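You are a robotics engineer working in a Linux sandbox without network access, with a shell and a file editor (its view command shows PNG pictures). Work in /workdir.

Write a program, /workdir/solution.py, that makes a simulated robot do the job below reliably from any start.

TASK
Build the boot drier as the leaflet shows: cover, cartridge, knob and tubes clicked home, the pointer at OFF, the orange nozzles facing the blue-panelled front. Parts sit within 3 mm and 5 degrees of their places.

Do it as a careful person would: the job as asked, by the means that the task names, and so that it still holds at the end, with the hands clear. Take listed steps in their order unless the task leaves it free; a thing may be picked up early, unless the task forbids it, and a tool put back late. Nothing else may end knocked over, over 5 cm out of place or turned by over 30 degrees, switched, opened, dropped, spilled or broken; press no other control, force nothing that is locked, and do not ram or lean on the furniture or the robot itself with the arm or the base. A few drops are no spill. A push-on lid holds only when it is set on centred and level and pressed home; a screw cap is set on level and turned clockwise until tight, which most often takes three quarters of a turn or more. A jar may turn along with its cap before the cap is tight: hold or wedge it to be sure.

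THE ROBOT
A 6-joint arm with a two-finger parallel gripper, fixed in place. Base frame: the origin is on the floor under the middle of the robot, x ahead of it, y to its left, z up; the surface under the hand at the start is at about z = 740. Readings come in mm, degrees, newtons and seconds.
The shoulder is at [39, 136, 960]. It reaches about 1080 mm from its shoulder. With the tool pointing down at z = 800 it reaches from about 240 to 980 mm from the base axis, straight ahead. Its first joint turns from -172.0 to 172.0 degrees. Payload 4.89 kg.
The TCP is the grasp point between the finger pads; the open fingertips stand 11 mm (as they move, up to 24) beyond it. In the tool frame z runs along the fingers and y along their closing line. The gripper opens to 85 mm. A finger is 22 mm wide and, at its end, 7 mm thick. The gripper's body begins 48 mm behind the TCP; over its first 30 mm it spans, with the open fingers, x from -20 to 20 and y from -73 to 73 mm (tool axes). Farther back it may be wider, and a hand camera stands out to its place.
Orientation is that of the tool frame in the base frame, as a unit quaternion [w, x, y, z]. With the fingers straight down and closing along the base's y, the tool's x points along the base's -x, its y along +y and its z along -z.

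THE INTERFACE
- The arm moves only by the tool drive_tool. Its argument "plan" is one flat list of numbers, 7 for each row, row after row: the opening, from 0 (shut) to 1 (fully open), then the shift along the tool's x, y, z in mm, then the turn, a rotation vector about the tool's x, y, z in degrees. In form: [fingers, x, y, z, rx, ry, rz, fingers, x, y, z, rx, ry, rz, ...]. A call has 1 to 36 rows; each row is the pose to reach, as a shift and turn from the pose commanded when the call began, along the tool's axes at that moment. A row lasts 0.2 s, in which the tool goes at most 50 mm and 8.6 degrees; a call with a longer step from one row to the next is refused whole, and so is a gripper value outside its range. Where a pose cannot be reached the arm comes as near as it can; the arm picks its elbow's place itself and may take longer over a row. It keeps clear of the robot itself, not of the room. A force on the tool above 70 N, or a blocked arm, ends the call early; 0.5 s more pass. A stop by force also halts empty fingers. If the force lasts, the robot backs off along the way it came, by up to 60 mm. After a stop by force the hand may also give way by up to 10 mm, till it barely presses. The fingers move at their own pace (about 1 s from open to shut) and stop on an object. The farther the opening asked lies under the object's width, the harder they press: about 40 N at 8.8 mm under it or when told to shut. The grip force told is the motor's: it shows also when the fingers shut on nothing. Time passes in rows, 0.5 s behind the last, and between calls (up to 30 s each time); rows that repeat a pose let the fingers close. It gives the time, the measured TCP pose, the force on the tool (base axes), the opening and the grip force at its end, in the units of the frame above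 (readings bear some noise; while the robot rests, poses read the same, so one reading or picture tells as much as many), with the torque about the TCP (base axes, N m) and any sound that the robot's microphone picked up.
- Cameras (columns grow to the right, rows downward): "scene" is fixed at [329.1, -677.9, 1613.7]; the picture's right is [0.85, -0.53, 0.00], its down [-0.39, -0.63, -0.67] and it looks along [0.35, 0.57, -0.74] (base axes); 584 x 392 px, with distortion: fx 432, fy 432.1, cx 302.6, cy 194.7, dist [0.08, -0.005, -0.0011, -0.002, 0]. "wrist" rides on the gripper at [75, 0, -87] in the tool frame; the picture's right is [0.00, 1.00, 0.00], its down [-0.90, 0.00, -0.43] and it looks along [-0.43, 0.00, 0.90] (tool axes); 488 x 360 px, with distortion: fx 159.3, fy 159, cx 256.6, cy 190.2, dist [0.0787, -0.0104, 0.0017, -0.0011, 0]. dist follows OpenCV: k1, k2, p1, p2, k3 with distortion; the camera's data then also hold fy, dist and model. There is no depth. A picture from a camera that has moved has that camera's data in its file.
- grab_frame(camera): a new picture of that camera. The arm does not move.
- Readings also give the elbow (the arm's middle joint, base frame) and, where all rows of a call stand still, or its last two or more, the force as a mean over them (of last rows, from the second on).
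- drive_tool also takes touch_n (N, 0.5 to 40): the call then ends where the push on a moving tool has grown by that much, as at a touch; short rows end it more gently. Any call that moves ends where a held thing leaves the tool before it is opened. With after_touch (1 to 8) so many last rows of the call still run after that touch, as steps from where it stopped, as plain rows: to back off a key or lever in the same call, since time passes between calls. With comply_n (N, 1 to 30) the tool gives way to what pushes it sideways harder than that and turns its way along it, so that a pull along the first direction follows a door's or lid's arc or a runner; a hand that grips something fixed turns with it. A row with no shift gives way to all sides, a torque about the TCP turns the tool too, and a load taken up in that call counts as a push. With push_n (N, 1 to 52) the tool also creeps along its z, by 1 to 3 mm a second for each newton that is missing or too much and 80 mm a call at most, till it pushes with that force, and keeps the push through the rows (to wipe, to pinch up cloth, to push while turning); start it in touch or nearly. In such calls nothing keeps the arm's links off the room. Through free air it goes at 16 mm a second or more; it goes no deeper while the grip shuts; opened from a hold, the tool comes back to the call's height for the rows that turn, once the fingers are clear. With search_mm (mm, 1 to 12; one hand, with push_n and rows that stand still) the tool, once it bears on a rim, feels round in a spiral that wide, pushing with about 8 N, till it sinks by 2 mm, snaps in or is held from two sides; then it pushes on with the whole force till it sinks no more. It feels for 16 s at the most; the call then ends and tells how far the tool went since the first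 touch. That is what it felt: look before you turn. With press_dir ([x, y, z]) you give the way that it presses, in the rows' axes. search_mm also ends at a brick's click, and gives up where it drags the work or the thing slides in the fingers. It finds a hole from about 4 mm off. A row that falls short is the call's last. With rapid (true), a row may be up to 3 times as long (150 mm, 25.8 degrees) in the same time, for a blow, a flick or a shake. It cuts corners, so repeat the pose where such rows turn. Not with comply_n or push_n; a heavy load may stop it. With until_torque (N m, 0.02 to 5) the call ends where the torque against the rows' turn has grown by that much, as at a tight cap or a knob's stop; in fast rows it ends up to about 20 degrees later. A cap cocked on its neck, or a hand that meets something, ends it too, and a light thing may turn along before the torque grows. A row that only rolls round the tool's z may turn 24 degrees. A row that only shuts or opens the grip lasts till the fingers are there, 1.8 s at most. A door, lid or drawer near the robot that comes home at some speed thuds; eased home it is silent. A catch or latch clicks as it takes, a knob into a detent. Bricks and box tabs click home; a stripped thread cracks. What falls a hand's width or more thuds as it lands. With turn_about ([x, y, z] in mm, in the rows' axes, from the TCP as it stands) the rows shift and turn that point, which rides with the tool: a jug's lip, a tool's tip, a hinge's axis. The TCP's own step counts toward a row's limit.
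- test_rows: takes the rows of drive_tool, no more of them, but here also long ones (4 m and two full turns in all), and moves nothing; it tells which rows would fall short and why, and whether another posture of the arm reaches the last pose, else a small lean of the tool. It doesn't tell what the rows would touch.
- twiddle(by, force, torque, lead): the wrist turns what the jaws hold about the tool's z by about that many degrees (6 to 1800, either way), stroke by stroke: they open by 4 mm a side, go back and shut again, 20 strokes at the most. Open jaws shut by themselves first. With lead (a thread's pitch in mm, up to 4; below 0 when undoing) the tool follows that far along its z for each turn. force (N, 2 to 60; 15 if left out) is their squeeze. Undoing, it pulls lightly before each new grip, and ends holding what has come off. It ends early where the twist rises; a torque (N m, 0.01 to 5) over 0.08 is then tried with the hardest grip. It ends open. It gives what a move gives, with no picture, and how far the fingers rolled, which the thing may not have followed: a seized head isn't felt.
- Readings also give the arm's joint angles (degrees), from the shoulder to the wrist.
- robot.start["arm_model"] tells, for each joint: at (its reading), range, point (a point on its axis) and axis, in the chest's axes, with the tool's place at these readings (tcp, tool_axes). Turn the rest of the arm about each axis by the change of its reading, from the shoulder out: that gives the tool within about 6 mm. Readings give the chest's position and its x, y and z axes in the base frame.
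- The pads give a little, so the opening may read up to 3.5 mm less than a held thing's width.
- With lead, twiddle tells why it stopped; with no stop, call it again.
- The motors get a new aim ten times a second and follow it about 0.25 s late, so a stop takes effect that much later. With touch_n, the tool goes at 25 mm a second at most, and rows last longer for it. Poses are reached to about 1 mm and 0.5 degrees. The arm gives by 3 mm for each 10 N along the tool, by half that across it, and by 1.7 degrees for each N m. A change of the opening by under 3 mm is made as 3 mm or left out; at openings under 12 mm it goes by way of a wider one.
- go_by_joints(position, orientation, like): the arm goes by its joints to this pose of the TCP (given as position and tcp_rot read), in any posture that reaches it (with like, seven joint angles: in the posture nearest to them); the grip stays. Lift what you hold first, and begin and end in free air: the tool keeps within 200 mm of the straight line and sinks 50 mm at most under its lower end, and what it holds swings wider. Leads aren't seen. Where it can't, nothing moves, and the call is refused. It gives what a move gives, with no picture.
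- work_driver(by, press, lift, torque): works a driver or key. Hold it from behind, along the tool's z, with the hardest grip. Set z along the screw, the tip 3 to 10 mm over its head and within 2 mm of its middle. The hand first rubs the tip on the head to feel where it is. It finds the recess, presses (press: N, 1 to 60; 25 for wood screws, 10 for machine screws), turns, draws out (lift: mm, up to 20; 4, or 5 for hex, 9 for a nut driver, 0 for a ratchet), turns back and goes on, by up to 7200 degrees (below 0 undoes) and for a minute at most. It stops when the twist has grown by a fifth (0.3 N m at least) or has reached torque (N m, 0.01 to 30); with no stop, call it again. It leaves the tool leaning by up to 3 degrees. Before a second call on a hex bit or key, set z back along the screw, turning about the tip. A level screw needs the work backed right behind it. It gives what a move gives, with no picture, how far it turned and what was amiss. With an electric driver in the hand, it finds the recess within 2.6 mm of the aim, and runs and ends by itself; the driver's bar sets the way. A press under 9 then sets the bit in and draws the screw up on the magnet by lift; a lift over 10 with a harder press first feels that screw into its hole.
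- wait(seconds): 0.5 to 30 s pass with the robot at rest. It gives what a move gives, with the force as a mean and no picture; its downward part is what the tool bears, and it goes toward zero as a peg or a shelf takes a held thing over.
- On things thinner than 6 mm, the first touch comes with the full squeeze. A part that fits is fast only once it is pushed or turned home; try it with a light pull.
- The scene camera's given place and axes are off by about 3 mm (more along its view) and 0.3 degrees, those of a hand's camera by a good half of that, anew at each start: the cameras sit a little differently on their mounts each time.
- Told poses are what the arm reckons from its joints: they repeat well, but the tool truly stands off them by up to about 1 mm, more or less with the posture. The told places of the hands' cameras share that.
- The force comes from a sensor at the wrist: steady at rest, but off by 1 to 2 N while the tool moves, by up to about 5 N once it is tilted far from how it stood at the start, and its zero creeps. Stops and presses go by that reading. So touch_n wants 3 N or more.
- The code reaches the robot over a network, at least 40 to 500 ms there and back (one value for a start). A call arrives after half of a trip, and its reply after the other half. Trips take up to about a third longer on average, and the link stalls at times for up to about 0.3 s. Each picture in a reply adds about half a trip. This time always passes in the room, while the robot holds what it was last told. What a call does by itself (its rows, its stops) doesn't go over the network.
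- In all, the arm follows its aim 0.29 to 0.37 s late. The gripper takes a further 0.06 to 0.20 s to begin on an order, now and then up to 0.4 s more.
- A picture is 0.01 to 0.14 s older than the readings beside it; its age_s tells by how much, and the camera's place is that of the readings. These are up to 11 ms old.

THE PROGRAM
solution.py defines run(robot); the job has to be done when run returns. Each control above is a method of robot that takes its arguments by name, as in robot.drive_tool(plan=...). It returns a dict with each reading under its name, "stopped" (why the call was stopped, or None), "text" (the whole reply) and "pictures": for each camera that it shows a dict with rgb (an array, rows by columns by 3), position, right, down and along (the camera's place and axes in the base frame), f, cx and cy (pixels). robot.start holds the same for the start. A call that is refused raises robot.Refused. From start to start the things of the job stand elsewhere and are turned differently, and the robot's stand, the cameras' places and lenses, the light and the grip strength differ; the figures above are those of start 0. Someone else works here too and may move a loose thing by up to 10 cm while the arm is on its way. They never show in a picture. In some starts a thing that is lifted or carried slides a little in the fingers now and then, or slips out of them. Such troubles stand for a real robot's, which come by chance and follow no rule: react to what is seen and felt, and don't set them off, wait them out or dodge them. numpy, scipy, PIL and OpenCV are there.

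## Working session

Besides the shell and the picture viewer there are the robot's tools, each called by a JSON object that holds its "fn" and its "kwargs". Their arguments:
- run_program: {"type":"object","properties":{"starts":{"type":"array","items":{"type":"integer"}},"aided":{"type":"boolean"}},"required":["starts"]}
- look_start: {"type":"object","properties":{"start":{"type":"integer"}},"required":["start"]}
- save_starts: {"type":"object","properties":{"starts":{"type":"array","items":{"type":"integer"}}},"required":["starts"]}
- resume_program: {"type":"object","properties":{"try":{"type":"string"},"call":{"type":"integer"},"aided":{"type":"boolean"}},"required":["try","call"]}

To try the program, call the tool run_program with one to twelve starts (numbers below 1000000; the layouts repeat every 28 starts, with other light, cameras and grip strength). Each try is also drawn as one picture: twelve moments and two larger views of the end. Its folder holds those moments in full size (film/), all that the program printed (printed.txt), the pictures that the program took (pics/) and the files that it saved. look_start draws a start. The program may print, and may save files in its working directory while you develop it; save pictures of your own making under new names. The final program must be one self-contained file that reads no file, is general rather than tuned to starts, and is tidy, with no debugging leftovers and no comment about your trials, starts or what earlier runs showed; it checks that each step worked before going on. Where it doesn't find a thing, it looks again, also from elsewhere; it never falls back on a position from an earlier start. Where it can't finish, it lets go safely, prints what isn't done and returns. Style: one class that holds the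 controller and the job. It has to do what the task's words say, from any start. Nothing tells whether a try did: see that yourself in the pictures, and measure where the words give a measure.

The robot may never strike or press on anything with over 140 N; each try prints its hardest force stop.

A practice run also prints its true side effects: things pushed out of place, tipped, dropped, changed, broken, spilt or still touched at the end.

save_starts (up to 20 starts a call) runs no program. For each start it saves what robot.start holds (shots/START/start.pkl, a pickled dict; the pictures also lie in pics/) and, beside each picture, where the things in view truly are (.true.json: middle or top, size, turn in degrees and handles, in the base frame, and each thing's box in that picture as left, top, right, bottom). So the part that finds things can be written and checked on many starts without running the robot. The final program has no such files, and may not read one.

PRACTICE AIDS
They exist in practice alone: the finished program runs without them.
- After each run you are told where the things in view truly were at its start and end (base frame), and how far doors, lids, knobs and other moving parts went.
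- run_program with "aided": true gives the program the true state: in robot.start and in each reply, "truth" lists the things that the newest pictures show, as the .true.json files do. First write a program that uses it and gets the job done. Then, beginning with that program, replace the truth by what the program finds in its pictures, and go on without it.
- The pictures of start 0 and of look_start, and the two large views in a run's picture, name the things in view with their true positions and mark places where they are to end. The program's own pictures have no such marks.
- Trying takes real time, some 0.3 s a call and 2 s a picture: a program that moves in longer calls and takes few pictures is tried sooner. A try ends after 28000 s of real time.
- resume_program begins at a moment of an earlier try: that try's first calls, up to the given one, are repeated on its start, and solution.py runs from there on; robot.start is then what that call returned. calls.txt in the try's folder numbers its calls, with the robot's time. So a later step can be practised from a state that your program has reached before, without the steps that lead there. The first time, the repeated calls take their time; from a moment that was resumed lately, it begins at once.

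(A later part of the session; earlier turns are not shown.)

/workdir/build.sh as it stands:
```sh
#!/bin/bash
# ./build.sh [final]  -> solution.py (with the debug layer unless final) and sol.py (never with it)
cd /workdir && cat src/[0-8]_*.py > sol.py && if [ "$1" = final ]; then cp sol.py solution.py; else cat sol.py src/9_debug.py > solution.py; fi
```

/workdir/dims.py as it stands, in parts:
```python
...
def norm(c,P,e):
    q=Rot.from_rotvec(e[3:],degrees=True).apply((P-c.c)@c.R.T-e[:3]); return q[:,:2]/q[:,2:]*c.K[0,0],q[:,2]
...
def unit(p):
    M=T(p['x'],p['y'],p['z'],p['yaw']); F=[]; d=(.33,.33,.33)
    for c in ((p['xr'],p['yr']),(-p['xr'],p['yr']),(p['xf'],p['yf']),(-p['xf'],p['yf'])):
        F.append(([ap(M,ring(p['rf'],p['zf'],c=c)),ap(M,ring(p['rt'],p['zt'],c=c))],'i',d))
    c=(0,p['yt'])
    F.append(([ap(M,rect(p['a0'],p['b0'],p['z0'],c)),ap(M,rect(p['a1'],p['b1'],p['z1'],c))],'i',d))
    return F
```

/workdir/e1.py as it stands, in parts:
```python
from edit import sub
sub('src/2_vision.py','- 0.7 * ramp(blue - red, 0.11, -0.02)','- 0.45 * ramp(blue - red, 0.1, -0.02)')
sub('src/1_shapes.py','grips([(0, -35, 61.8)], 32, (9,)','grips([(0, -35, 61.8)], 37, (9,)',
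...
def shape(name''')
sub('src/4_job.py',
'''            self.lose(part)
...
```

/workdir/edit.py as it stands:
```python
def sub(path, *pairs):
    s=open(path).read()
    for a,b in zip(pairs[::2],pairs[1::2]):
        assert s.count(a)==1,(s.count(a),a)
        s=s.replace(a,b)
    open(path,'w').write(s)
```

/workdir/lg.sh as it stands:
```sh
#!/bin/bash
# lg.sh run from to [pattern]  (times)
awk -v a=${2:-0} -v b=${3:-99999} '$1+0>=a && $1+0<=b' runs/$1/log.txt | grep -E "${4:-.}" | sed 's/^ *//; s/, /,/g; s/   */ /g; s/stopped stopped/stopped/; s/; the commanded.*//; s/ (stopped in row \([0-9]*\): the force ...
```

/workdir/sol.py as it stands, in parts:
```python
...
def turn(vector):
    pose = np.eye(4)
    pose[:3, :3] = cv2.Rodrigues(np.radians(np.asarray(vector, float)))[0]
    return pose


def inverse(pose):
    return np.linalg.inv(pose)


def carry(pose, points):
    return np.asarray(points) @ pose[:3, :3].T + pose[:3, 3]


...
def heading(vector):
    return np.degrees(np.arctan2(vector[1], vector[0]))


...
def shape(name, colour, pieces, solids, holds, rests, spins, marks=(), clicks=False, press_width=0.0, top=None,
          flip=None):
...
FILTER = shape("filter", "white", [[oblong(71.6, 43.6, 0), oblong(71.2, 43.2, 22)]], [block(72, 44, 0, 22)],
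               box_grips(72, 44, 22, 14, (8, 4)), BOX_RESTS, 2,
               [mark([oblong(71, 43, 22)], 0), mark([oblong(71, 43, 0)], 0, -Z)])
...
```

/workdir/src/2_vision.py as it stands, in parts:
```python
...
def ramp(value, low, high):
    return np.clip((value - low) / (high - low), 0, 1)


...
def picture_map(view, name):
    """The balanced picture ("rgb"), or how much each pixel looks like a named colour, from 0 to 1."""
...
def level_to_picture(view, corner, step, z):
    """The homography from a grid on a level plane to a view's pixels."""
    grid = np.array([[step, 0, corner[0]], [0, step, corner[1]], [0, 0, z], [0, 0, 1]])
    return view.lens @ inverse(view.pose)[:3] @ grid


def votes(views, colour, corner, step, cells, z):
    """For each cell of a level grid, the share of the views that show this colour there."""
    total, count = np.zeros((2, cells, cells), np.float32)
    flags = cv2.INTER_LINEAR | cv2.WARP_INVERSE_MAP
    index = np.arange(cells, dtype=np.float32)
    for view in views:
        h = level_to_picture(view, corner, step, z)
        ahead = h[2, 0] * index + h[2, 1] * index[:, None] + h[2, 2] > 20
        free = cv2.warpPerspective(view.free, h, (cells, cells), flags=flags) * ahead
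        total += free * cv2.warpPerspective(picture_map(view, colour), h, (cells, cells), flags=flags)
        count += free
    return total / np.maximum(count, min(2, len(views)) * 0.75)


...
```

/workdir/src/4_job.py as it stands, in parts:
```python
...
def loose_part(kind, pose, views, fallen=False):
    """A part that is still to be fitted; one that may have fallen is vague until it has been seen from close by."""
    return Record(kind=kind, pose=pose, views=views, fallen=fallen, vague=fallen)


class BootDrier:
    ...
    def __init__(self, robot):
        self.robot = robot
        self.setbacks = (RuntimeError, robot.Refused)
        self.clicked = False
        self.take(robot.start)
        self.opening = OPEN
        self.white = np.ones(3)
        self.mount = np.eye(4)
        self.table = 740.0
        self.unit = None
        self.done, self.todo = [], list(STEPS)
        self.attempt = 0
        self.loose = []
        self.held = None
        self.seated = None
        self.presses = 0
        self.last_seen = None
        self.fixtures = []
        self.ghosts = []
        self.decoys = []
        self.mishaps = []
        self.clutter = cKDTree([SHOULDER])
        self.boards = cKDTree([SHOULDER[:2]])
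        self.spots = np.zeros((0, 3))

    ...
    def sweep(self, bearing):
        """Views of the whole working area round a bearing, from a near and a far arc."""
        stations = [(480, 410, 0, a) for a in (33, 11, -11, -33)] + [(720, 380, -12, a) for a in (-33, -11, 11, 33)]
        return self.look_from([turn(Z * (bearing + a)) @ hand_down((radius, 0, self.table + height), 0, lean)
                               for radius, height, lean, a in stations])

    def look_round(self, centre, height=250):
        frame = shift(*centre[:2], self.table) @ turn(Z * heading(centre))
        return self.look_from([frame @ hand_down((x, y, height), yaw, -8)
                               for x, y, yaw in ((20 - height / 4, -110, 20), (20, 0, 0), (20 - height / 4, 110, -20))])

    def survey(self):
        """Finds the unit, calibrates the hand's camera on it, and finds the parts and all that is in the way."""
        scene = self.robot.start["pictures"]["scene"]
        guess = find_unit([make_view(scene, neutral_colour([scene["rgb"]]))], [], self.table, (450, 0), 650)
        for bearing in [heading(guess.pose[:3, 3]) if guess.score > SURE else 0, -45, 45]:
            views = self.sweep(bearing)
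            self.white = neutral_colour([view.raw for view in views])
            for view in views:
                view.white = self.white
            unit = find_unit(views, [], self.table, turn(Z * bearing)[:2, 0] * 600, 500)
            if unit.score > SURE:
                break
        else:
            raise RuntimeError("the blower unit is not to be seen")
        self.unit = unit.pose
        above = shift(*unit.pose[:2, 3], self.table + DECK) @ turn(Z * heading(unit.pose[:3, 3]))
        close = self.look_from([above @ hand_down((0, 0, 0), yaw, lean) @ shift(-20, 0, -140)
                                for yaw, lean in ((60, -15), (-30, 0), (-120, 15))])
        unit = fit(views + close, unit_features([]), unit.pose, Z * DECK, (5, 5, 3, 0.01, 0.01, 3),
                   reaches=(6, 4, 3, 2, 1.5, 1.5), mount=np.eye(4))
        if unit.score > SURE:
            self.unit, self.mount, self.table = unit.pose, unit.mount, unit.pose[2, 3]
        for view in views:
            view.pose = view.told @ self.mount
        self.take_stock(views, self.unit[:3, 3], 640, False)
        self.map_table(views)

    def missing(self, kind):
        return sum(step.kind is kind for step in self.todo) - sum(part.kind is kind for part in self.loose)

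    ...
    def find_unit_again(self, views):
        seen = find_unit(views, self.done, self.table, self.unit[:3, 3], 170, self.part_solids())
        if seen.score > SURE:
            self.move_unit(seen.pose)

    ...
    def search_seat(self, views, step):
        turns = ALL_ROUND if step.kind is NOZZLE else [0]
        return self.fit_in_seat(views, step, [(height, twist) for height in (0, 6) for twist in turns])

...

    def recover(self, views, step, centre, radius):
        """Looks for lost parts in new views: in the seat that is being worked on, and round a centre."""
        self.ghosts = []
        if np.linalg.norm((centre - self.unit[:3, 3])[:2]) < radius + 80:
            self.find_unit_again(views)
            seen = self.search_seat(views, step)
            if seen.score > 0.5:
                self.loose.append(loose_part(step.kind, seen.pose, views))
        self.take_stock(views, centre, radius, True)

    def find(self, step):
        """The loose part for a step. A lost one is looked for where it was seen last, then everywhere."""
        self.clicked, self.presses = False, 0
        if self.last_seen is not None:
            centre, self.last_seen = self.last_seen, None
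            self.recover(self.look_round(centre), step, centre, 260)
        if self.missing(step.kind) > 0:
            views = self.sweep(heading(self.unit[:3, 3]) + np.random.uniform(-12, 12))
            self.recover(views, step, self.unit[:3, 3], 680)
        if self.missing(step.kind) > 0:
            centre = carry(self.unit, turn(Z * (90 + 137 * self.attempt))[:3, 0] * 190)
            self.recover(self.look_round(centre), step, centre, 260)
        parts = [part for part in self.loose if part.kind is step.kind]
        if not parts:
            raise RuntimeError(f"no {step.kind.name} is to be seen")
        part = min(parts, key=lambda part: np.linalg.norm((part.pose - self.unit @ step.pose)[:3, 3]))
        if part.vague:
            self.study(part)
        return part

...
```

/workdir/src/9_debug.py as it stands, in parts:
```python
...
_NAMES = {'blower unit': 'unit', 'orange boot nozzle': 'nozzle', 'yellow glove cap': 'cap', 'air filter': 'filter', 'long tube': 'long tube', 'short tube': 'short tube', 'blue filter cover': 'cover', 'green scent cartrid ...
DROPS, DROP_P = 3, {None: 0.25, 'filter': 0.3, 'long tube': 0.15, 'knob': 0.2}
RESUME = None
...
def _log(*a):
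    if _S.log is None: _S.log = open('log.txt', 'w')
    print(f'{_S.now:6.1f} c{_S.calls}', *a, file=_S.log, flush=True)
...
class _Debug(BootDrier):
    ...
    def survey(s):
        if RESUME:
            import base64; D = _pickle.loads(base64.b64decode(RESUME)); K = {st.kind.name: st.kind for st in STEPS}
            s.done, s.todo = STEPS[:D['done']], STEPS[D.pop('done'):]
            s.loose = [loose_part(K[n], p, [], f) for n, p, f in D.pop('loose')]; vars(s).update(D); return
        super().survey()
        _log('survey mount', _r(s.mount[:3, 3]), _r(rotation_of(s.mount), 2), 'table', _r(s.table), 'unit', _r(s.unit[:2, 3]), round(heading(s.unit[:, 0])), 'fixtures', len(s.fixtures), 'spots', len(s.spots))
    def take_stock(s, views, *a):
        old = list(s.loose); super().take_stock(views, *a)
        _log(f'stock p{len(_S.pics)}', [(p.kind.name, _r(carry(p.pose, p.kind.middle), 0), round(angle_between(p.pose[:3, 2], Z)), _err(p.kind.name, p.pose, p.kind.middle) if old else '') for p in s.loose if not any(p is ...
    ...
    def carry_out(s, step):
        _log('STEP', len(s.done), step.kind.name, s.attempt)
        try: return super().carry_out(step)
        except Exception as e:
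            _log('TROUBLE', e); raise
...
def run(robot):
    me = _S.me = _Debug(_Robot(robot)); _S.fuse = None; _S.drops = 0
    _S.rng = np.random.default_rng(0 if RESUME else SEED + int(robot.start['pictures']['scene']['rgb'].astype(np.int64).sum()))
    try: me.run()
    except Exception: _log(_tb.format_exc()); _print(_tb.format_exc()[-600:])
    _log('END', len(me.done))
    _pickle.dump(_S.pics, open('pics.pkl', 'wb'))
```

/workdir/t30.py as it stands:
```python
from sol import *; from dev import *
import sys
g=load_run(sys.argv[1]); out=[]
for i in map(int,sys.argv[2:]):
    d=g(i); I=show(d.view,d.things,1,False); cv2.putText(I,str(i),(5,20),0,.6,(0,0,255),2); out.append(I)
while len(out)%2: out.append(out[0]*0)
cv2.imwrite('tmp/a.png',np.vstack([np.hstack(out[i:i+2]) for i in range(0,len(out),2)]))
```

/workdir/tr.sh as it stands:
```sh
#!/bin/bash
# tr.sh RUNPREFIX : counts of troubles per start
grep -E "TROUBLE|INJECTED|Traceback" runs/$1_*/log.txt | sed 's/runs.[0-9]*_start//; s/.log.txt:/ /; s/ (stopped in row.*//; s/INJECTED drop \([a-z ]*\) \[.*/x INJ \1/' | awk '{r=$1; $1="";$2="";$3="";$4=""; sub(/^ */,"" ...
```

{"fn": "run_program", "kwargs": {"starts": [41,42,43,44,45,46,47,48,49,50,51,52], "aided": true}}

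```text
start 41: the program ran to its end; ended at 993 s after 394 calls; force stops 0; side effects: none; picture: runs/027_start41/film.png
truly, at the start (base frame, mm): blower unit middle [570.0, -260.0, 783.0], turned -89.0 degrees; orange boot nozzle middle [579.0, 50.0, 788.0], turned -93.0 degrees; orange boot nozzle middle [567.0, -569.0, 788.0], turned -88.0 degrees; yellow glove cap middle [718.0, -253.0, 767.0], turned -49.0 degrees; yellow glove cap middle [730.0, -424.0, 767.0], turned 3.0 degrees; air filter middle [402.0, -338.0, 751.0], turned 58.0 degrees; long tube middle [671.0, 45.0, 822.0], turned -93.0 degrees; long tube middle [659.0, -566.0, 822.0], turned -88.0 degrees; short tube middle [667.0, -29.0, 792.0], turned -93.0 degrees; short tube middle [656.0, -492.0, 792.0], turned -88.0 degrees; blue filter cover middle [438.0, 32.0, 762.0], turned -37.0 degrees; green scent cartridge middle [501.0, -498.0, 771.0], turned -88.0 degrees; timer knob middle [432.0, -501.0, 758.0], turned -88.0 degrees; cover board middle [554.0, 15.0, 752.0], turned -93.0 degrees; blue side brush middle [550.0, 171.0, 773.0], turned -90.0 degrees
truly, at the end (base frame, mm): blower unit middle [570.0, -260.0, 783.0], turned -89.0 degrees; orange boot nozzle middle [603.0, -155.0, 976.0], turned -89.0 degrees; orange boot nozzle middle [606.0, -365.0, 976.0], turned -90.0 degrees; yellow glove cap middle [518.0, -149.0, 904.0], turned 39.0 degrees; yellow glove cap middle [521.0, -374.0, 904.0], turned -107.0 degrees; air filter middle [614.0, -260.0, 817.0], turned 91.0 degrees; long tube middle [620.0, -155.0, 880.0], turned -120.0 degrees; long tube middle [623.0, -365.0, 880.0], turned -77.0 degrees; short tube middle [518.0, -149.0, 850.0], turned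 -63.0 degrees; short tube middle [521.0, -373.0, 850.0], turned -93.0 degrees; blue filter cover middle [615.0, -260.0, 820.0], turned -89.0 degrees; green scent cartridge middle [524.0, -225.0, 829.0], turned -75.0 degrees; timer knob middle [525.0, -297.0, 816.0], turned -87.0 degrees
The boot drier is built.

start 42: the program ran to its end; ended at 1983 s after 643 calls; force stops 0; side effects: none; picture: runs/027_start42/film.png
truly, at the start (base frame, mm): blower unit middle [453.0, -277.0, 783.0], turned -17.0 degrees; orange boot nozzle middle [563.0, 20.0, 788.0], turned -91.0 degrees; orange boot nozzle middle [564.0, -595.0, 788.0], turned -92.0 degrees; yellow glove cap middle [691.0, -169.0, 767.0], turned 166.0 degrees; yellow glove cap middle [800.0, -549.0, 767.0], turned 44.0 degrees; air filter middle [626.0, -688.0, 751.0], turned 147.0 degrees; long tube middle [656.0, 20.0, 822.0], turned -91.0 degrees; long tube middle [656.0, -599.0, 822.0], turned -92.0 degrees; short tube middle [655.0, -54.0, 792.0], turned -91.0 degrees; short tube middle [659.0, -525.0, 792.0], turned -92.0 degrees; blue filter cover middle [453.0, 4.0, 762.0], turned -42.0 degrees; green scent cartridge middle [504.0, -519.0, 771.0], turned -92.0 degrees; timer knob middle [434.0, -517.0, 758.0], turned -92.0 degrees; blue side brush middle [550.0, 209.0, 773.0], turned -90.0 degrees; blue side brush middle [550.0, 121.0, 773.0], turned -90.0 degrees; side brush board middle [550.0, 165.0, 755.0], turned -90.0 degrees
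truly, at the end (base frame, mm): blower unit middle [453.0, -276.0, 783.0], turned -16.0 degrees; orange boot nozzle middle [362.0, -215.0, 976.0], turned -16.0 degrees; orange boot nozzle middle [564.0, -274.0, 976.0], turned -15.0 degrees; yellow glove cap middle [546.0, -357.0, 904.0], turned -18.0 degrees; yellow glove cap middle [332.0, -293.0, 904.0], turned -49.0 degrees; air filter middle [465.0, -234.0, 817.0], turned 164.0 degrees; long tube middle [367.0, -198.0, 880.0], turned -128.0 degrees; long tube middle [568.0, -257.0, 880.0], turned -90.0 degrees; short tube middle [546.0, -357.0, 850.0], turned 47.0 degrees; short tube middle [331.0, -293.0, 850.0], turned -104.0 degrees; blue filter cover middle [465.0, -234.0, 820.0], turned -16.0 degrees; green scent cartridge middle [405.0, -310.0, 829.0], turned -93.0 degrees; timer knob middle [475.0, -330.0, 816.0], turned -16.0 degrees
The boot drier is built.

start 43: the program ran to its end; ended at 1774 s after 617 calls; force stops 0; side effects: none; picture: runs/027_start43/film.png
truly, at the start (base frame, mm): blower unit middle [607.0, -144.0, 783.0], turned -87.0 degrees; orange boot nozzle middle [585.0, 177.0, 788.0], turned -88.0 degrees; orange boot nozzle middle [610.0, -484.0, 788.0], turned -93.0 degrees; yellow glove cap middle [779.0, 165.0, 767.0], turned 169.0 degrees; yellow glove cap middle [351.0, -131.0, 767.0], turned 128.0 degrees; air filter middle [802.0, -450.0, 751.0], turned -89.0 degrees; long tube middle [677.0, 180.0, 822.0], turned -88.0 degrees; long tube middle [703.0, -489.0, 822.0], turned -93.0 degrees; short tube middle [680.0, 106.0, 792.0], turned -88.0 degrees; short tube middle [707.0, -415.0, 792.0], turned -93.0 degrees; blue filter cover middle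 [463.0, 135.0, 762.0], turned -88.0 degrees; green scent cartridge middle [552.0, -407.0, 771.0], turned -93.0 degrees; timer knob middle [482.0, -403.0, 758.0], turned -93.0 degrees; filter board middle [590.0, -446.0, 752.0], turned -93.0 degrees; leaflet middle [847.0, -140.0, 873.0], turned -89.0 degrees; handle board middle [510.0, -630.0, 813.0], turned 0.0 degrees
truly, at the end (base frame, mm): blower unit middle [606.0, -143.0, 783.0], turned -85.0 degrees; orange boot nozzle middle [631.0, -35.0, 976.0], turned -86.0 degrees; orange boot nozzle middle [649.0, -245.0, 976.0], turned -85.0 degrees; yellow glove cap middle [565.0, -258.0, 904.0], turned -70.0 degrees; yellow glove cap middle [547.0, -35.0, 904.0], turned -79.0 degrees; air filter middle [650.0, -139.0, 817.0], turned -86.0 degrees; long tube middle [648.0, -34.0, 880.0], turned -113.0 degrees; long tube middle [666.0, -243.0, 880.0], turned -87.0 degrees; short tube middle [565.0, -258.0, 850.0], turned -128.0 degrees; short tube middle [546.0, -35.0, 850.0], turned -101.0 degrees; blue filter cover middle [650.0, -139.0, 820.0], turned -85.0 degrees; green scent cartridge middle [557.0, -111.0, 829.0], turned -74.0 degrees; timer knob middle [563.0, -182.0, 816.0], turned -85.0 degrees
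The boot drier is built.

start 44: the program ran to its end; ended at 2669 s after 1050 calls; force stops 0; side effects: wj head long1 on the floor; picture: runs/027_start44/film.png
truly, at the start (base frame, mm): blower unit middle [576.0, -206.0, 783.0], turned 6.0 degrees; orange boot nozzle middle [633.0, 39.0, 788.0], turned -90.0 degrees; orange boot nozzle middle [623.0, -495.0, 788.0], turned -71.0 degrees; yellow glove cap middle [752.0, 139.0, 767.0], turned 163.0 degrees; yellow glove cap middle [839.0, -551.0, 767.0], turned -36.0 degrees; air filter middle [563.0, -639.0, 751.0], turned -155.0 degrees; long tube middle [725.0, 39.0, 822.0], turned -90.0 degrees; long tube middle [710.0, -465.0, 822.0], turned -71.0 degrees; short tube middle [725.0, -35.0, 792.0], turned -90.0 degrees; short tube middle [686.0, -395.0, 792.0], turned -71.0 degrees; blue filter cover middle [510.0, 2.0, 762.0], turned -90.0 degrees; green scent cartridge middle [555.0, -431.0, 763.0], turned -14.0 degrees; timer knob middle [495.0, -466.0, 758.0], turned 127.0 degrees; blue side brush middle [550.0, 171.0, 773.0], turned -90.0 degrees; blue side brush middle [550.0, 259.0, 773.0], turned -90.0 degrees; side brush board middle [550.0, 215.0, 755.0], turned -90.0 degrees
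truly, at the end (base frame, mm): blower unit middle [576.0, -206.0, 783.0], turned 6.0 degrees; orange boot nozzle middle [467.0, -183.0, 976.0], turned 6.0 degrees; orange boot nozzle middle [-245.0, -763.0, 18.0], turned -20.0 degrees; yellow glove cap middle [752.0, 139.0, 767.0], turned 163.0 degrees; yellow glove cap middle [839.0, -551.0, 767.0], turned -36.0 degrees; air filter middle [570.0, -162.0, 817.0], turned -174.0 degrees; long tube middle [466.0, -166.0, 880.0], turned -128.0 degrees; long tube middle [674.0, -143.0, 880.0], turned -53.0 degrees; short tube middle [726.0, -35.0, 792.0], turned -90.0 degrees; short tube middle [686.0, -394.0, 792.0], turned -71.0 degrees; blue filter cover middle [571.0, -162.0, 820.0], turned -174.0 degrees; green scent cartridge middle [545.0, -256.0, 829.0], turned -20.0 degrees; timer knob middle [616.0, -247.0, 816.0], turned 8.0 degrees
Stopping: the nozzle could not be fitted
Not done: nozzle, short tube, short tube, cap, cap

start 45: the program ran to its end; ended at 1019 s after 368 calls; force stops 0; side effects: none; picture: runs/027_start45/film.png
truly, at the start (base frame, mm): blower unit middle [566.0, -250.0, 783.0], turned -90.0 degrees; orange boot nozzle middle [625.0, 31.0, 788.0], turned -87.0 degrees; orange boot nozzle middle [523.0, -567.0, 788.0], turned -87.0 degrees; yellow glove cap middle [731.0, 146.0, 767.0], turned 160.0 degrees; yellow glove cap middle [713.0, -304.0, 767.0], turned 151.0 degrees; air filter middle [544.0, -488.0, 759.0], turned 122.0 degrees; long tube middle [718.0, 35.0, 822.0], turned -87.0 degrees; long tube middle [615.0, -562.0, 822.0], turned -87.0 degrees; short tube middle [721.0, -38.0, 792.0], turned -87.0 degrees; short tube middle [612.0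, -488.0, 792.0], turned -87.0 degrees; blue filter cover middle [515.0, -28.0, 762.0], turned -130.0 degrees; green scent cartridge middle [457.0, -496.0, 771.0], turned -87.0 degrees; timer knob middle [387.0, -499.0, 758.0], turned -87.0 degrees; cover board middle [605.0, -7.0, 752.0], turned -87.0 degrees; blue side brush middle [550.0, 171.0, 773.0], turned -90.0 degrees; side brush board middle [550.0, 215.0, 755.0], turned -90.0 degrees
truly, at the end (base frame, mm): blower unit middle [568.0, -248.0, 783.0], turned -90.0 degrees; orange boot nozzle middle [601.0, -142.0, 976.0], turned -91.0 degrees; orange boot nozzle middle [602.0, -353.0, 976.0], turned -89.0 degrees; yellow glove cap middle [518.0, -360.0, 904.0], turned -81.0 degrees; yellow glove cap middle [516.0, -136.0, 904.0], turned 62.0 degrees; air filter middle [612.0, -248.0, 817.0], turned 90.0 degrees; long tube middle [619.0, -142.0, 880.0], turned -102.0 degrees; long tube middle [620.0, -352.0, 880.0], turned -71.0 degrees; short tube middle [517.0, -136.0, 850.0], turned -16.0 degrees; short tube middle [518.0, -360.0, 850.0], turned -91.0 degrees; blue filter cover middle [612.0, -247.0, 820.0], turned -90.0 degrees; green scent cartridge middle [522.0, -212.0, 829.0], turned -68.0 degrees; timer knob middle [522.0, -284.0, 816.0], turned -90.0 degrees
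The boot drier is built.

start 46: the program ran to its end; ended at 1335 s after 474 calls; force stops 0; side effects: none; picture: runs/027_start46/film.png
truly, at the start (base frame, mm): blower unit middle [566.0, -250.0, 783.0], turned -90.0 degrees; orange boot nozzle middle [585.0, 37.0, 788.0], turned -91.0 degrees; orange boot nozzle middle [633.0, -539.0, 788.0], turned -90.0 degrees; yellow glove cap middle [703.0, -264.0, 767.0], turned 103.0 degrees; yellow glove cap middle [380.0, -510.0, 767.0], turned 143.0 degrees; air filter middle [400.0, -234.0, 751.0], turned 140.0 degrees; long tube middle [677.0, 35.0, 822.0], turned -91.0 degrees; long tube middle [725.0, -539.0, 822.0], turned -90.0 degrees; short tube middle [676.0, -39.0, 792.0], turned -91.0 degrees; short tube middle [725.0, -465.0, 792.0], turned -90.0 degrees; blue filter cover middle [478.0, -9.0, 762.0], turned 58.0 degrees; green scent cartridge middle [570.0, -465.0, 771.0], turned -90.0 degrees; timer knob middle [509.0, -484.0, 758.0], turned 166.0 degrees; filter board middle [610.0, -502.0, 752.0], turned -90.0 degrees
truly, at the end (base frame, mm): blower unit middle [566.0, -249.0, 783.0], turned -90.0 degrees; orange boot nozzle middle [600.0, -145.0, 976.0], turned -90.0 degrees; orange boot nozzle middle [600.0, -354.0, 976.0], turned -90.0 degrees; yellow glove cap middle [515.0, -138.0, 904.0], turned -45.0 degrees; yellow glove cap middle [515.0, -361.0, 904.0], turned -40.0 degrees; air filter middle [610.0, -249.0, 817.0], turned 90.0 degrees; long tube middle [617.0, -144.0, 880.0], turned -107.0 degrees; long tube middle [617.0, -354.0, 880.0], turned -78.0 degrees; short tube middle [515.0, -137.0, 850.0], turned -108.0 degrees; short tube middle [515.0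, -361.0, 850.0], turned -87.0 degrees; blue filter cover middle [610.0, -249.0, 820.0], turned 90.0 degrees; green scent cartridge middle [520.0, -213.0, 829.0], turned -78.0 degrees; timer knob middle [520.0, -285.0, 816.0], turned -89.0 degrees
The boot drier is built.

start 47: the program ran to its end; ended at 1119 s after 411 calls; force stops 0; side effects: none; picture: runs/027_start47/film.png
truly, at the start (base frame, mm): blower unit middle [599.0, 47.0, 783.0], turned -97.0 degrees; orange boot nozzle middle [720.0, 363.0, 788.0], turned -94.0 degrees; orange boot nozzle middle [697.0, -282.0, 788.0], turned -98.0 degrees; yellow glove cap middle [784.0, 100.0, 767.0], turned 46.0 degrees; yellow glove cap middle [913.0, -246.0, 767.0], turned 118.0 degrees; air filter middle [808.0, -88.0, 751.0], turned -100.0 degrees; long tube middle [812.0, 357.0, 822.0], turned -94.0 degrees; long tube middle [788.0, -295.0, 822.0], turned -98.0 degrees; short tube middle [807.0, 283.0, 792.0], turned -94.0 degrees; short tube middle [798.0, -221.0, 792.0], turned -98.0 degrees; blue filter cover middle [595.0, 333.0, 762.0], turned -94.0 degrees; green scent cartridge middle [658.0, -190.0, 763.0], turned 8.0 degrees; timer knob middle [575.0, -192.0, 758.0], turned -98.0 degrees; cover board middle [695.0, 327.0, 752.0], turned -94.0 degrees; blue side brush middle [650.0, 471.0, 773.0], turned -90.0 degrees; leaflet middle [979.0, 50.0, 873.0], turned -90.0 degrees
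truly, at the end (base frame, mm): blower unit middle [607.0, 52.0, 783.0], turned -96.0 degrees; orange boot nozzle middle [652.0, 153.0, 976.0], turned -96.0 degrees; orange boot nozzle middle [630.0, -56.0, 976.0], turned -95.0 degrees; yellow glove cap middle [568.0, 168.0, 904.0], turned -156.0 degrees; yellow glove cap middle [546.0, -55.0, 904.0], turned 102.0 degrees; air filter middle [651.0, 47.0, 817.0], turned -96.0 degrees; long tube middle [669.0, 151.0, 880.0], turned -106.0 degrees; long tube middle [647.0, -58.0, 880.0], turned -89.0 degrees; short tube middle [568.0, 168.0, 850.0], turned 102.0 degrees; short tube middle [545.0, -55.0, 850.0], turned -78.0 degrees; blue filter cover middle [651.0, 47.0, 820.0], turned -96.0 degrees; green scent cartridge middle [565.0, 92.0, 829.0], turned 69.0 degrees; timer knob middle [558.0, 20.0, 816.0], turned -96.0 degrees
The boot drier is built.

start 48: the program ran to its end; ended at 1111 s after 396 calls; force stops 0; side effects: none; picture: runs/027_start48/film.png
truly, at the start (base frame, mm): blower unit middle [716.0, -290.0, 783.0], turned -93.0 degrees; orange boot nozzle middle [611.0, -1.0, 788.0], turned -93.0 degrees; orange boot nozzle middle [623.0, -581.0, 788.0], turned -94.0 degrees; yellow glove cap middle [460.0, -358.0, 767.0], turned -25.0 degrees; yellow glove cap middle [665.0, -485.0, 775.0], turned -104.0 degrees; air filter middle [866.0, -612.0, 751.0], turned 66.0 degrees; long tube middle [704.0, -5.0, 822.0], turned -93.0 degrees; long tube middle [715.0, -586.0, 822.0], turned -94.0 degrees; short tube middle [700.0, -79.0, 792.0], turned -93.0 degrees; short tube middle [719.0, -513.0, 792.0], turned -94.0 degrees; blue filter cover middle [487.0, -32.0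, 762.0], turned -93.0 degrees; green scent cartridge middle [579.0, -507.0, 763.0], turned -86.0 degrees; timer knob middle [495.0, -498.0, 758.0], turned -94.0 degrees; cover board middle [587.0, -37.0, 752.0], turned -93.0 degrees; blue side brush middle [600.0, 121.0, 773.0], turned -90.0 degrees
truly, at the end (base frame, mm): blower unit middle [714.0, -290.0, 783.0], turned -93.0 degrees; orange boot nozzle middle [754.0, -187.0, 976.0], turned -94.0 degrees; orange boot nozzle middle [742.0, -397.0, 976.0], turned -92.0 degrees; yellow glove cap middle [657.0, -399.0, 904.0], turned -114.0 degrees; yellow glove cap middle [670.0, -175.0, 904.0], turned 106.0 degrees; air filter middle [758.0, -293.0, 817.0], turned 87.0 degrees; long tube middle [771.0, -189.0, 880.0], turned -111.0 degrees; long tube middle [759.0, -398.0, 880.0], turned -86.0 degrees; short tube middle [670.0, -176.0, 850.0], turned -110.0 degrees; short tube middle [657.0, -399.0, 850.0], turned 135.0 degrees; blue filter cover middle [758.0, -293.0, 820.0], turned -94.0 degrees; green scent cartridge middle [670.0, -252.0, 829.0], turned -106.0 degrees; timer knob middle [666.0, -324.0, 816.0], turned -93.0 degrees
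The boot drier is built.

start 49: the program ran to its end; ended at 2064 s after 759 calls; force stops 1, the hardest at 70 N; side effects: none; picture: runs/027_start49/film.png
truly, at the start (base frame, mm): blower unit middle [581.0, -191.0, 783.0], turned -95.0 degrees; orange boot nozzle middle [597.0, 111.0, 788.0], turned -94.0 degrees; orange boot nozzle middle [638.0, -532.0, 788.0], turned -88.0 degrees; yellow glove cap middle [733.0, -61.0, 767.0], turned 85.0 degrees; yellow glove cap middle [737.0, -166.0, 767.0], turned -97.0 degrees; air filter middle [426.0, -359.0, 751.0], turned 71.0 degrees; long tube middle [689.0, 105.0, 822.0], turned -94.0 degrees; long tube middle [730.0, -529.0, 822.0], turned -88.0 degrees; short tube middle [684.0, 31.0, 792.0], turned -94.0 degrees; short tube middle [728.0, -455.0, 792.0], turned -88.0 degrees; blue filter cover middle [472.0, 82.0, 762.0], turned -94.0 degrees; green scent cartridge middle [586.0, -456.0, 763.0], turned -115.0 degrees; timer knob middle [503.0, -462.0, 758.0], turned -88.0 degrees
truly, at the end (base frame, mm): blower unit middle [585.0, -191.0, 783.0], turned -94.0 degrees; orange boot nozzle middle [613.0, -298.0, 976.0], turned -94.0 degrees; orange boot nozzle middle [626.0, -88.0, 976.0], turned -95.0 degrees; yellow glove cap middle [528.0, -299.0, 904.0], turned -32.0 degrees; yellow glove cap middle [542.0, -76.0, 904.0], turned -13.0 degrees; air filter middle [629.0, -194.0, 817.0], turned 86.0 degrees; long tube middle [643.0, -89.0, 880.0], turned -117.0 degrees; long tube middle [630.0, -299.0, 880.0], turned -80.0 degrees; short tube middle [542.0, -76.0, 850.0], turned -66.0 degrees; short tube middle [528.0, -299.0, 850.0], turned -94.0 degrees; blue filter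 cover middle [630.0, -194.0, 820.0], turned -94.0 degrees; green scent cartridge middle [542.0, -152.0, 829.0], turned 133.0 degrees; timer knob middle [538.0, -224.0, 816.0], turned -94.0 degrees
The boot drier is built.

start 50: the program ran to its end; ended at 858 s after 290 calls; force stops 0; side effects: none; picture: runs/027_start50/film.png
truly, at the start (base frame, mm): blower unit middle [526.0, 525.0, 783.0], turned -41.0 degrees; orange boot nozzle middle [307.0, 770.0, 788.0], turned -44.0 degrees; orange boot nozzle middle [758.0, 349.0, 788.0], turned -45.0 degrees; yellow glove cap middle [260.0, 515.0, 767.0], turned 31.0 degrees; yellow glove cap middle [618.0, 640.0, 767.0], turned 123.0 degrees; air filter middle [623.0, 144.0, 751.0], turned 14.0 degrees; long tube middle [372.0, 836.0, 822.0], turned -44.0 degrees; long tube middle [823.0, 414.0, 822.0], turned -45.0 degrees; short tube middle [425.0, 784.0, 792.0], turned -44.0 degrees; short tube middle [771.0, 467.0, 792.0], turned -45.0 degrees; blue filter cover middle [254.0, 667.0, 762.0], turned 175.0 degrees; green scent cartridge middle [651.0, 347.0, 763.0], turned 172.0 degrees; timer knob middle [612.0, 308.0, 758.0], turned -45.0 degrees; handle board middle [806.0, 127.0, 813.0], turned 45.0 degrees; long green panel middle [834.0, 99.0, 769.0], turned 45.0 degrees; long green panel middle [863.0, 71.0, 769.0], turned 45.0 degrees
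truly, at the end (base frame, mm): blower unit middle [526.0, 525.0, 783.0], turned -41.0 degrees; orange boot nozzle middle [307.0, 770.0, 788.0], turned -44.0 degrees; orange boot nozzle middle [758.0, 349.0, 788.0], turned -45.0 degrees; yellow glove cap middle [260.0, 515.0, 767.0], turned 31.0 degrees; yellow glove cap middle [618.0, 640.0, 767.0], turned 123.0 degrees; air filter middle [611.0, 358.0, 775.0], turned 49.0 degrees; long tube middle [372.0, 836.0, 822.0], turned -44.0 degrees; long tube middle [823.0, 414.0, 822.0], turned -45.0 degrees; short tube middle [425.0, 784.0, 792.0], turned -44.0 degrees; short tube middle [771.0, 467.0, 792.0], turned -45.0 degrees; blue filter cover middle [254.0, 667.0, 762.0], turned 175.0 degrees; green scent cartridge middle [648.0, 327.0, 763.0], turned -109.0 degrees; timer knob middle [612.0, 306.0, 758.0], turned -45.0 degrees
Stopping: the filter could not be fitted
Not done: filter, cover, cartridge, knob, long tube, long tube, nozzle, nozzle, short tube, short tube, cap, cap

start 51: the program ran to its end; ended at 811 s after 315 calls; force stops 0; side effects: none; picture: runs/027_start51/film.png
truly, at the start (base frame, mm): blower unit middle [473.0, -346.0, 783.0], turned -87.0 degrees; orange boot nozzle middle [555.0, -60.0, 788.0], turned -91.0 degrees; orange boot nozzle middle [610.0, -645.0, 788.0], turned -83.0 degrees; yellow glove cap middle [660.0, -414.0, 767.0], turned -137.0 degrees; yellow glove cap middle [591.0, -553.0, 775.0], turned 12.0 degrees; air filter middle [424.0, -689.0, 756.0], turned 43.0 degrees; long tube middle [647.0, -62.0, 822.0], turned -91.0 degrees; long tube middle [701.0, -634.0, 822.0], turned -83.0 degrees; short tube middle [645.0, -136.0,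 792.0], turned -91.0 degrees; short tube middle [693.0, -560.0, 792.0], turned -83.0 degrees; blue filter cover middle [431.0, -95.0, 762.0], turned -91.0 degrees; green scent cartridge middle [539.0, -578.0, 771.0], turned -83.0 degrees; timer knob middle [450.0, -584.0, 758.0], turned -137.0 degrees; cover board middle [531.0, -97.0, 752.0], turned -91.0 degrees; blue side brush middle [550.0, 71.0, 773.0], turned -90.0 degrees; blue side brush middle [550.0, 159.0, 773.0], turned -90.0 degrees
truly, at the end (base frame, mm): blower unit middle [473.0, -346.0, 783.0], turned -87.0 degrees; orange boot nozzle middle [502.0, -239.0, 976.0], turned -87.0 degrees; orange boot nozzle middle [513.0, -450.0, 976.0], turned -87.0 degrees; yellow glove cap middle [416.0, -237.0, 904.0], turned -1.0 degrees; yellow glove cap middle [428.0, -460.0, 904.0], turned 3.0 degrees; air filter middle [517.0, -344.0, 817.0], turned 93.0 degrees; long tube middle [519.0, -239.0, 880.0], turned -117.0 degrees; long tube middle [530.0, -448.0, 880.0], turned -88.0 degrees; short tube middle [417.0, -237.0, 850.0], turned -153.0 degrees; short tube middle [428.0, -461.0, 850.0], turned -66.0 degrees; blue filter cover middle [517.0, -344.0, 820.0], turned -87.0 degrees; green scent cartridge middle [426.0, -313.0, 829.0], turned -83.0 degrees; timer knob middle [429.0, -384.0, 816.0], turned -88.0 degrees
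The boot drier is built.

start 52: the program ran to its end; ended at 1038 s after 436 calls; force stops 0; side effects: none; picture: runs/027_start52/film.png
truly, at the start (base frame, mm): blower unit middle [566.0, -250.0, 783.0], turned -90.0 degrees; orange boot nozzle middle [562.0, 51.0, 788.0], turned -93.0 degrees; orange boot nozzle middle [633.0, -539.0, 788.0], turned -90.0 degrees; yellow glove cap middle [705.0, -131.0, 767.0], turned -146.0 degrees; yellow glove cap middle [743.0, -599.0, 767.0], turned -175.0 degrees; air filter middle [368.0, -484.0, 751.0], turned -10.0 degrees; long tube middle [654.0, 45.0, 822.0], turned -93.0 degrees; long tube middle [725.0, -539.0, 822.0], turned -90.0 degrees; short tube middle [649.0, -29.0, 792.0], turned -93.0 degrees; short tube middle [725.0, -465.0, 792.0], turned -90.0 degrees; blue filter cover middle [420.0, 28.0, 762.0], turned 77.0 degrees; green scent cartridge middle [564.0, -480.0, 763.0], turned 138.0 degrees; timer knob middle [500.0, -465.0, 758.0], turned -90.0 degrees; filter board middle [610.0, -502.0, 752.0], turned -90.0 degrees
truly, at the end (base frame, mm): blower unit middle [566.0, -250.0, 783.0], turned -90.0 degrees; orange boot nozzle middle [600.0, -145.0, 976.0], turned -89.0 degrees; orange boot nozzle middle [600.0, -355.0, 976.0], turned -89.0 degrees; yellow glove cap middle [515.0, -137.0, 904.0], turned 2.0 degrees; yellow glove cap middle [515.0, -362.0, 904.0], turned -71.0 degrees; air filter middle [610.0, -250.0, 817.0], turned 89.0 degrees; long tube middle [617.0, -145.0, 880.0], turned -119.0 degrees; long tube middle [617.0, -355.0, 880.0], turned -87.0 degrees; short tube middle [515.0, -138.0, 850.0], turned -33.0 degrees; short tube middle [515.0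, -362.0, 850.0], turned 138.0 degrees; blue filter cover middle [610.0, -250.0, 820.0], turned 90.0 degrees; green scent cartridge middle [520.0, -214.0, 829.0], turned 93.0 degrees; timer knob middle [520.0, -286.0, 816.0], turned -91.0 degrees
The boot drier is built.
```

```bash
cd /workdir; ./tr.sh 027; W=200 ./lg.sh 027_start50 40 500 'STEP|seat|TROUBLE|INJ|stock|stopped|study|DRAG|plan|inspect|closed' | head -50
```

```text
41: 1x INJ cover; 1x cover slipped out of fingers; 1x cap is not where it was; 
42: 1x INJ short tube; 1x short tube slipped out of fingers; 2x there was no room to take short tube; 3x fingers did not close on short tube; 1x cap is not where it was; 1x INJ cap; 1x cap slipped out of fingers; 
43: 1x INJ short tube; 2x short tube slipped out of fingers; 3x short tube is not where it was; 3x there was no room to take short tube; 
44: 1x INJ cartridge; 2x cartridge slipped out of fingers; 1x there was no room to take cartridge; 1x cartridge is not where it was; 2x INJ nozzle; 3x nozzle slipped out of fingers; 1x nozzle does not stand in its seat; 16x no nozzle is to be seen; 
45: 1x INJ nozzle; 1x nozzle slipped out of fingers; 1x INJ short tube; 
46: 1x short tube slipped out of fingers; 3x there was no room to take short tube; 
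47: 1x INJ short tube; 1x short tube slipped out of fingers; 1x there was no room to take short tube; 
48: 1x INJ short tube; 1x short tube slipped out of fingers; 1x INJ cap; 1x cap slipped out of fingers; 
49: 1x INJ nozzle; 1x nozzle slipped out of fingers; 1x there was no room to take nozzle; 2x nozzle is not where it was; 2x no nozzle is to be seen; 1x INJ cap; 1x cap slipped out of fingers; 
50: 1x filter slipped out of fingers; 10x there was no room to take filter; 5x filter is not where it was; 
52: 1x INJ short tube; 1x short tube slipped out of fingers; 1x no short tube is to be seen; 
52.0 c28 stock p11 [('long tube',[372.0,834.0,822.0],0,''),('long tube',[823.0,413.0,822.0],0,''),('short tube',[425.0,782.0,792.0],0,''),('short tube',[770.0,465.0,792.0],0,''),('nozzle',[757.0,347.0
52.0 c28 STEP 0 filter 0
52.0 c28 plan filter tcp [-0.0,0.0,32.7] w44 lean 0 effort 1 joints [1.0,31.0,110.0,-0.0,0.0,13.0] direct 1.1s
93.4 c32 inspect p12 filter [0.85,0.84,0.52,0.84,0.84,0.52,0.86] moved [-0.7,-0.2,0.0] err [-1.5,-1.7,0.3] yaw -0.1 tilt 0.0/0
101.3 c35 closed 43.9
109.0 c38 stopped in row 12: the held thing left the tool
110.6 c39 TROUBLE the filter slipped out of the fingers
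110.6 c39 STEP 0 filter 1
119.7 c46 stock p15 [('filter',[535.0,637.0,762.0],90,'err [-75.5,279.3,-12.8] yaw 90.4 tilt 90.0/32')]
147.8 c55 study p18 filter best 0.73 moved [0.9,1.0,0.0] err [-74.6,280.3,-12.8] yaw 88.5 tilt 90.0/32
147.8 c55 DRAG from [536.0,638.0,762.0]
147.8 c55 DRAG end [444.0,648.0,896.0]
147.8 c55 TROUBLE there was no room to take the filter
147.8 c55 STEP 0 filter 2
169.5 c62 stock p21 [('filter',[836.0,562.0,848.0],108,'err [224.6,204.5,72.9] yaw -3.7 tilt 107.8/32')]
186.3 c69 study p24 filter best 0.45 moved [-3.6,4.2,11.0] err [221.0,208.6,84.0] yaw -3.5 tilt 112.0/32
186.3 c69 DRAG from [832.0,567.0,859.0]
216.8 c75 DRAG end [790.0,525.0,931.0]
216.8 c75 TROUBLE there was no room to take the filter
216.8 c75 STEP 0 filter 3
224.0 c82 stock p27 [('filter',[638.0,730.0,749.0],17,'err [27.4,371.5,-26.1] yaw -4.2 tilt 16.8/32')]
251.9 c92 study p30 filter best 0.38 moved [0.0,0.0,0.0] err [27.4,371.5,-26.1] yaw -4.2 tilt 16.8/32
251.9 c92 TROUBLE the filter is not where it was
251.9 c92 STEP 0 filter 4
275.7 c101 stock p33 [('filter',[546.0,822.0,749.0],17,'err [-65.2,464.5,-25.9] yaw -5.9 tilt 16.8/32')]
298.6 c110 study p36 filter best 0.48 moved [0.0,0.0,0.0] err [-65.2,464.5,-25.9] yaw -5.9 tilt 16.8/32
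298.6 c110 TROUBLE the filter is not where it was
298.6 c110 STEP 0 filter 5
315.2 c117 stock p39 [('filter',[290.0,1110.0,840.0],52,'err [-321.2,752.5,64.7] yaw 50.7 tilt 52.0/32')]
336.8 c126 study p42 filter best 0.71 moved [12.2,4.7,5.5] err [-309.0,757.2,70.2] yaw -93.0 tilt 120.2/32
336.8 c126 DRAG from [302.0,1115.0,845.0]
336.8 c126 DRAG end [156.0,912.0,930.0]
336.8 c126 TROUBLE there was no room to take the filter
336.8 c126 STEP 0 filter 6
358.0 c133 stock p45 [('filter',[336.0,1088.0,828.0],38,'err [-274.8,730.1,53.0] yaw -156.6 tilt 38.1/32')]
388.1 c144 study p48 filter best 0.63 moved [-7.0,-3.0,19.2] err [-281.8,727.1,72.2] yaw -90.3 tilt 62.8/32
388.1 c144 DRAG from [329.0,1085.0,847.0]
388.1 c144 DRAG end [195.0,910.0,924.0]
388.1 c144 TROUBLE there was no room to take the filter
388.1 c144 STEP 0 filter 7
408.2 c151 stock p51 [('filter',[327.0,1085.0,834.0],40,'err [-284.0,726.8,59.2] yaw -139.2 tilt 40.2/32')]
428.2 c159 study p54 filter best 0.64 moved [-9.1,-11.2,23.3] err [-293.1,715.6,82.4] yaw 90.1 tilt 54.0/32
428.2 c159 plan filter tcp [-28.4,0.0,28.5] w44 lean 58 effort 20 joints [67.0,87.0,14.0,-57.0,7.0,77.0] STOPOVER 8.9s
465.4 c165 inspect p55 filter [0.4,0.4,0.33] moved [0.0,0.0,0.0] err [-293.1,715.6,82.4] yaw 90.1 tilt 54.0/32
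465.4 c165 TROUBLE the filter is not where it was
465.4 c165 STEP 0 filter 8
474.8 c172 stock p58 [('filter',[339.0,1058.0,881.0],90,'err [-272.5,699.8,105.8] yaw 177.9 tilt 89.9/32')]
497.4 c179 study p61 filter best 0.57 moved [-4.1,11.8,-9.8] err [-276.6,711.6,96.0] yaw 174.7 tilt 73.8/32
497.4 c179 DRAG from [334.0,1070.0,871.0]
497.4 c179 DRAG end [198.0,898.0,969.0]
```

```bash
cd /workdir && python3 t30.py 027_start50 13 14 15 17
```

```text
(no output)
```

View /workdir/tmp/a.png

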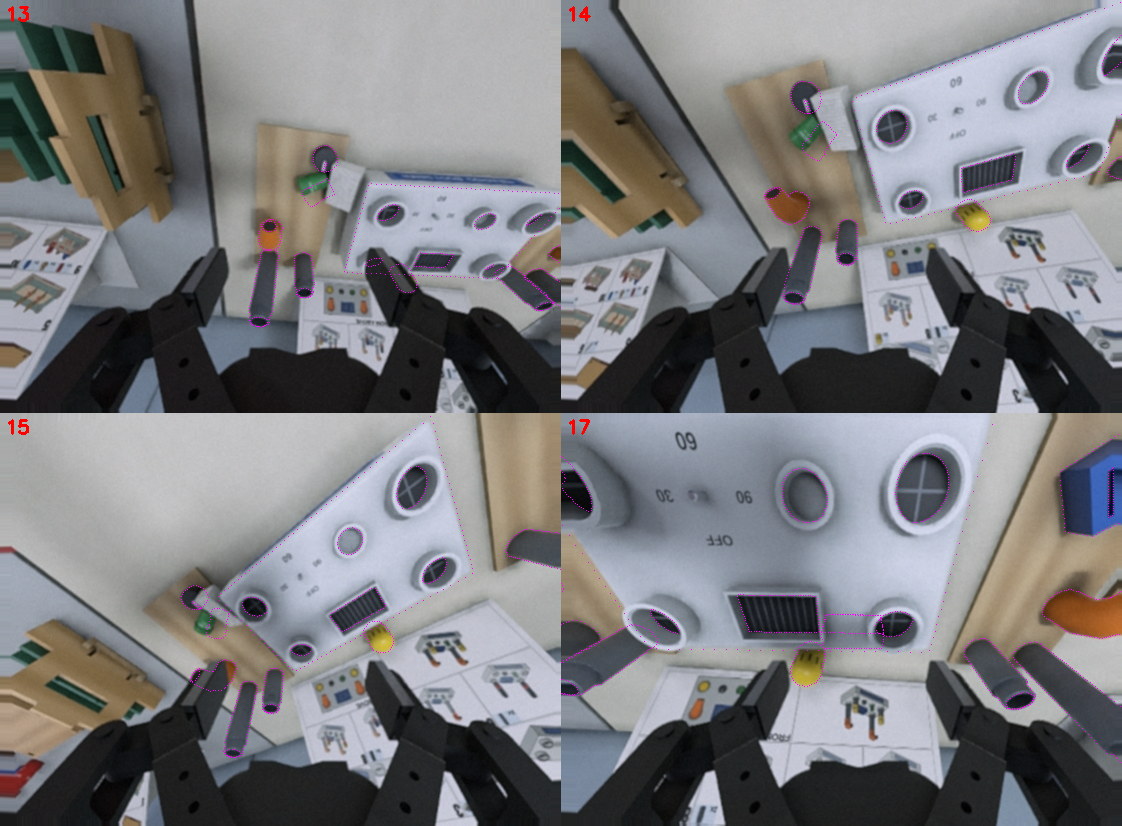

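```bash
cd /workdir
python3 - <<'EOF'
from edit import sub
sub('src/2_vision.py','''def votes(views,''','''def changes(view, earlier, table):
    """How much each pixel of a view differs from an earlier view that was taken from the same place."""
    h = level_to_picture(earlier, (0, 0), 1, table) @ inverse(level_to_picture(view, (0, 0), 1, table))
    old = cv2.warpPerspective(earlier.raw, h, view.free.shape[::-1], flags=cv2.INTER_LINEAR | cv2.WARP_INVERSE_MAP)
    new, old = (np.log(cv2.GaussianBlur(image, (0, 0), 1.2) + 10) for image in (view.raw, old))
    old += np.median((new - old)[view.free > 0], axis=0)
    near = np.ones((2, 2), np.uint8)
    beyond = np.maximum(new - cv2.dilate(old, near), cv2.erode(old, near) - new)
    return ramp(beyond.max(2), 0.015, 0.035)


def votes(views,''')
sub('src/4_job.py','''        self.unit = unit.pose
        above =''','''        self.unit, self.bearing, self.first_views = unit.pose, bearing, views
        above =''',
'''        self.unit = None
''','''        self.unit = None
        self.bearing, self.first_views = 0.0, []
''',
'''        self.clicked, self.presses = False, 0
        if self.last_seen is not None:
''','''        self.clicked, self.presses = False, 0
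        if step.kind is FILTER and self.missing(FILTER) > 0:
            self.recover_filter(step)
        if self.last_seen is not None:
''',
'''        if self.missing(step.kind) > 0:
            views = self.sweep(''','''        if step.kind is not FILTER and self.missing(step.kind) > 0:
            views = self.sweep(''',
'''        if self.missing(step.kind) > 0:
            centre = carry(''','''        if step.kind is not FILTER and self.missing(step.kind) > 0:
            centre = carry(''',
'''    def find(self, step):
''','''    def recover_filter(self, step):
        """The filter is as white as the table, so it is looked for where the table has changed since the survey."""
        views, self.last_seen = self.sweep(self.bearing), None
        for view, earlier in zip(views, self.first_views):
            view.maps["white"] = changes(view, earlier, self.table) * picture_map(view, "pale")
        self.recover(views, step, self.unit[:3, 3], 680)
        for view in views:
            del view.maps["white"]
        self.take_stock(views, self.unit[:3, 3], 680, False)

    def find(self, step):
''')
s=open('src/9_debug.py').read()
s=s.replace("DROPS, DROP_P = 3, {None: 0.25, 'filter': 0.3, 'long tube': 0.15, 'knob': 0.2}","DROPS, DROP_P = 1, {None: 0.0, 'filter': 1.0}\nUNTIL = 1")
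s=s.replace("        _log('STEP', len(s.done), step.kind.name, s.attempt)\n","        _log('STEP', len(s.done), step.kind.name, s.attempt)\n        if len(s.done) >= UNTIL or UNTIL < 12 and s.attempt > 7: raise KeyboardInterrupt\n")
s=s.replace("    except Exception: _log(_tb.format_exc())","    except KeyboardInterrupt: pass\n    except Exception: _log(_tb.format_exc())")
open('src/9_debug.py','w').write(s)
EOF
./build.sh; grep -n "fuse = int" src/9_debug.py
```

```text
108:            _S.fuse = int(_S.rng.integers(10, 45)) if _S.drops < DROPS and _S.rng.random() < DROP_P.get(me.held.kind.name, DROP_P[None]) else -1
```

```bash
cd /workdir && python3 - <<'EOF'
s=open('src/4_job.py').read()
a=s.index("    def recover(self"); b=s.index("        parts = [part for part in self.loose if part.kind is step.kind]")
s=s[:a]+'''    def recover(self, views, step, centre, radius, fallen):
        """Looks for lost parts in new views: in the seat that is being worked on, and round a centre."""
        self.ghosts = []
        if np.linalg.norm((centre - self.unit[:3, 3])[:2]) < radius + 80:
            self.find_unit_again(views)
            seen = self.search_seat(views, step)
            if seen.score > 0.5:
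                self.loose.append(loose_part(step.kind, seen.pose, views))
        self.take_stock(views, centre, radius, fallen)

    def find(self, step):
        """The loose part for a step. A lost one is looked for where it was seen last, then everywhere.

        A fallen filter is too like other pale things, so it is only believed where the survey's views have changed.
        """
        self.clicked, self.presses = False, 0
        centre, self.last_seen, fallen = self.last_seen, None, step.kind is not FILTER
        if step.kind is FILTER and self.missing(FILTER) > 0:
            views = self.sweep(self.bearing)
            for view, earlier in zip(views, self.first_views):
                view.maps["white"] = changes(view, earlier, self.table) * picture_map(view, "pale")
            self.recover(views, step, self.unit[:3, 3], 680, True)
        if centre is not None and self.missing(step.kind) > 0:
            self.recover(self.look_round(centre), step, centre, 260, fallen)
        if self.missing(step.kind) > 0:
            views = self.sweep(heading(self.unit[:3, 3]) + np.random.uniform(-12, 12))
            self.recover(views, step, self.unit[:3, 3], 680, fallen)
        if self.missing(step.kind) > 0:
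            centre = carry(self.unit, turn(Z * (90 + 137 * self.attempt))[:3, 0] * 190)
            self.recover(self.look_round(centre), step, centre, 260, fallen)
'''+s[b:]
open('src/4_job.py','w').write(s)
EOF
grep -n "last_seen" src/4_job.py
```

```text
40:        self.last_seen = None
70:                name, self.last_seen, self.held = self.held.kind.name, (self.tool @ self.held.in_hand)[:3, 3], None
407:            self.decoys.append(self.last_seen)
428:        self.seated, self.last_seen, self.ghosts = None, None, []
433:        self.last_seen, self.ghosts = carry(part.pose, part.kind.middle), placed(part.kind.solids, part.pose)
451:        centre, self.last_seen, fallen = self.last_seen, None, step.kind is not FILTER
```

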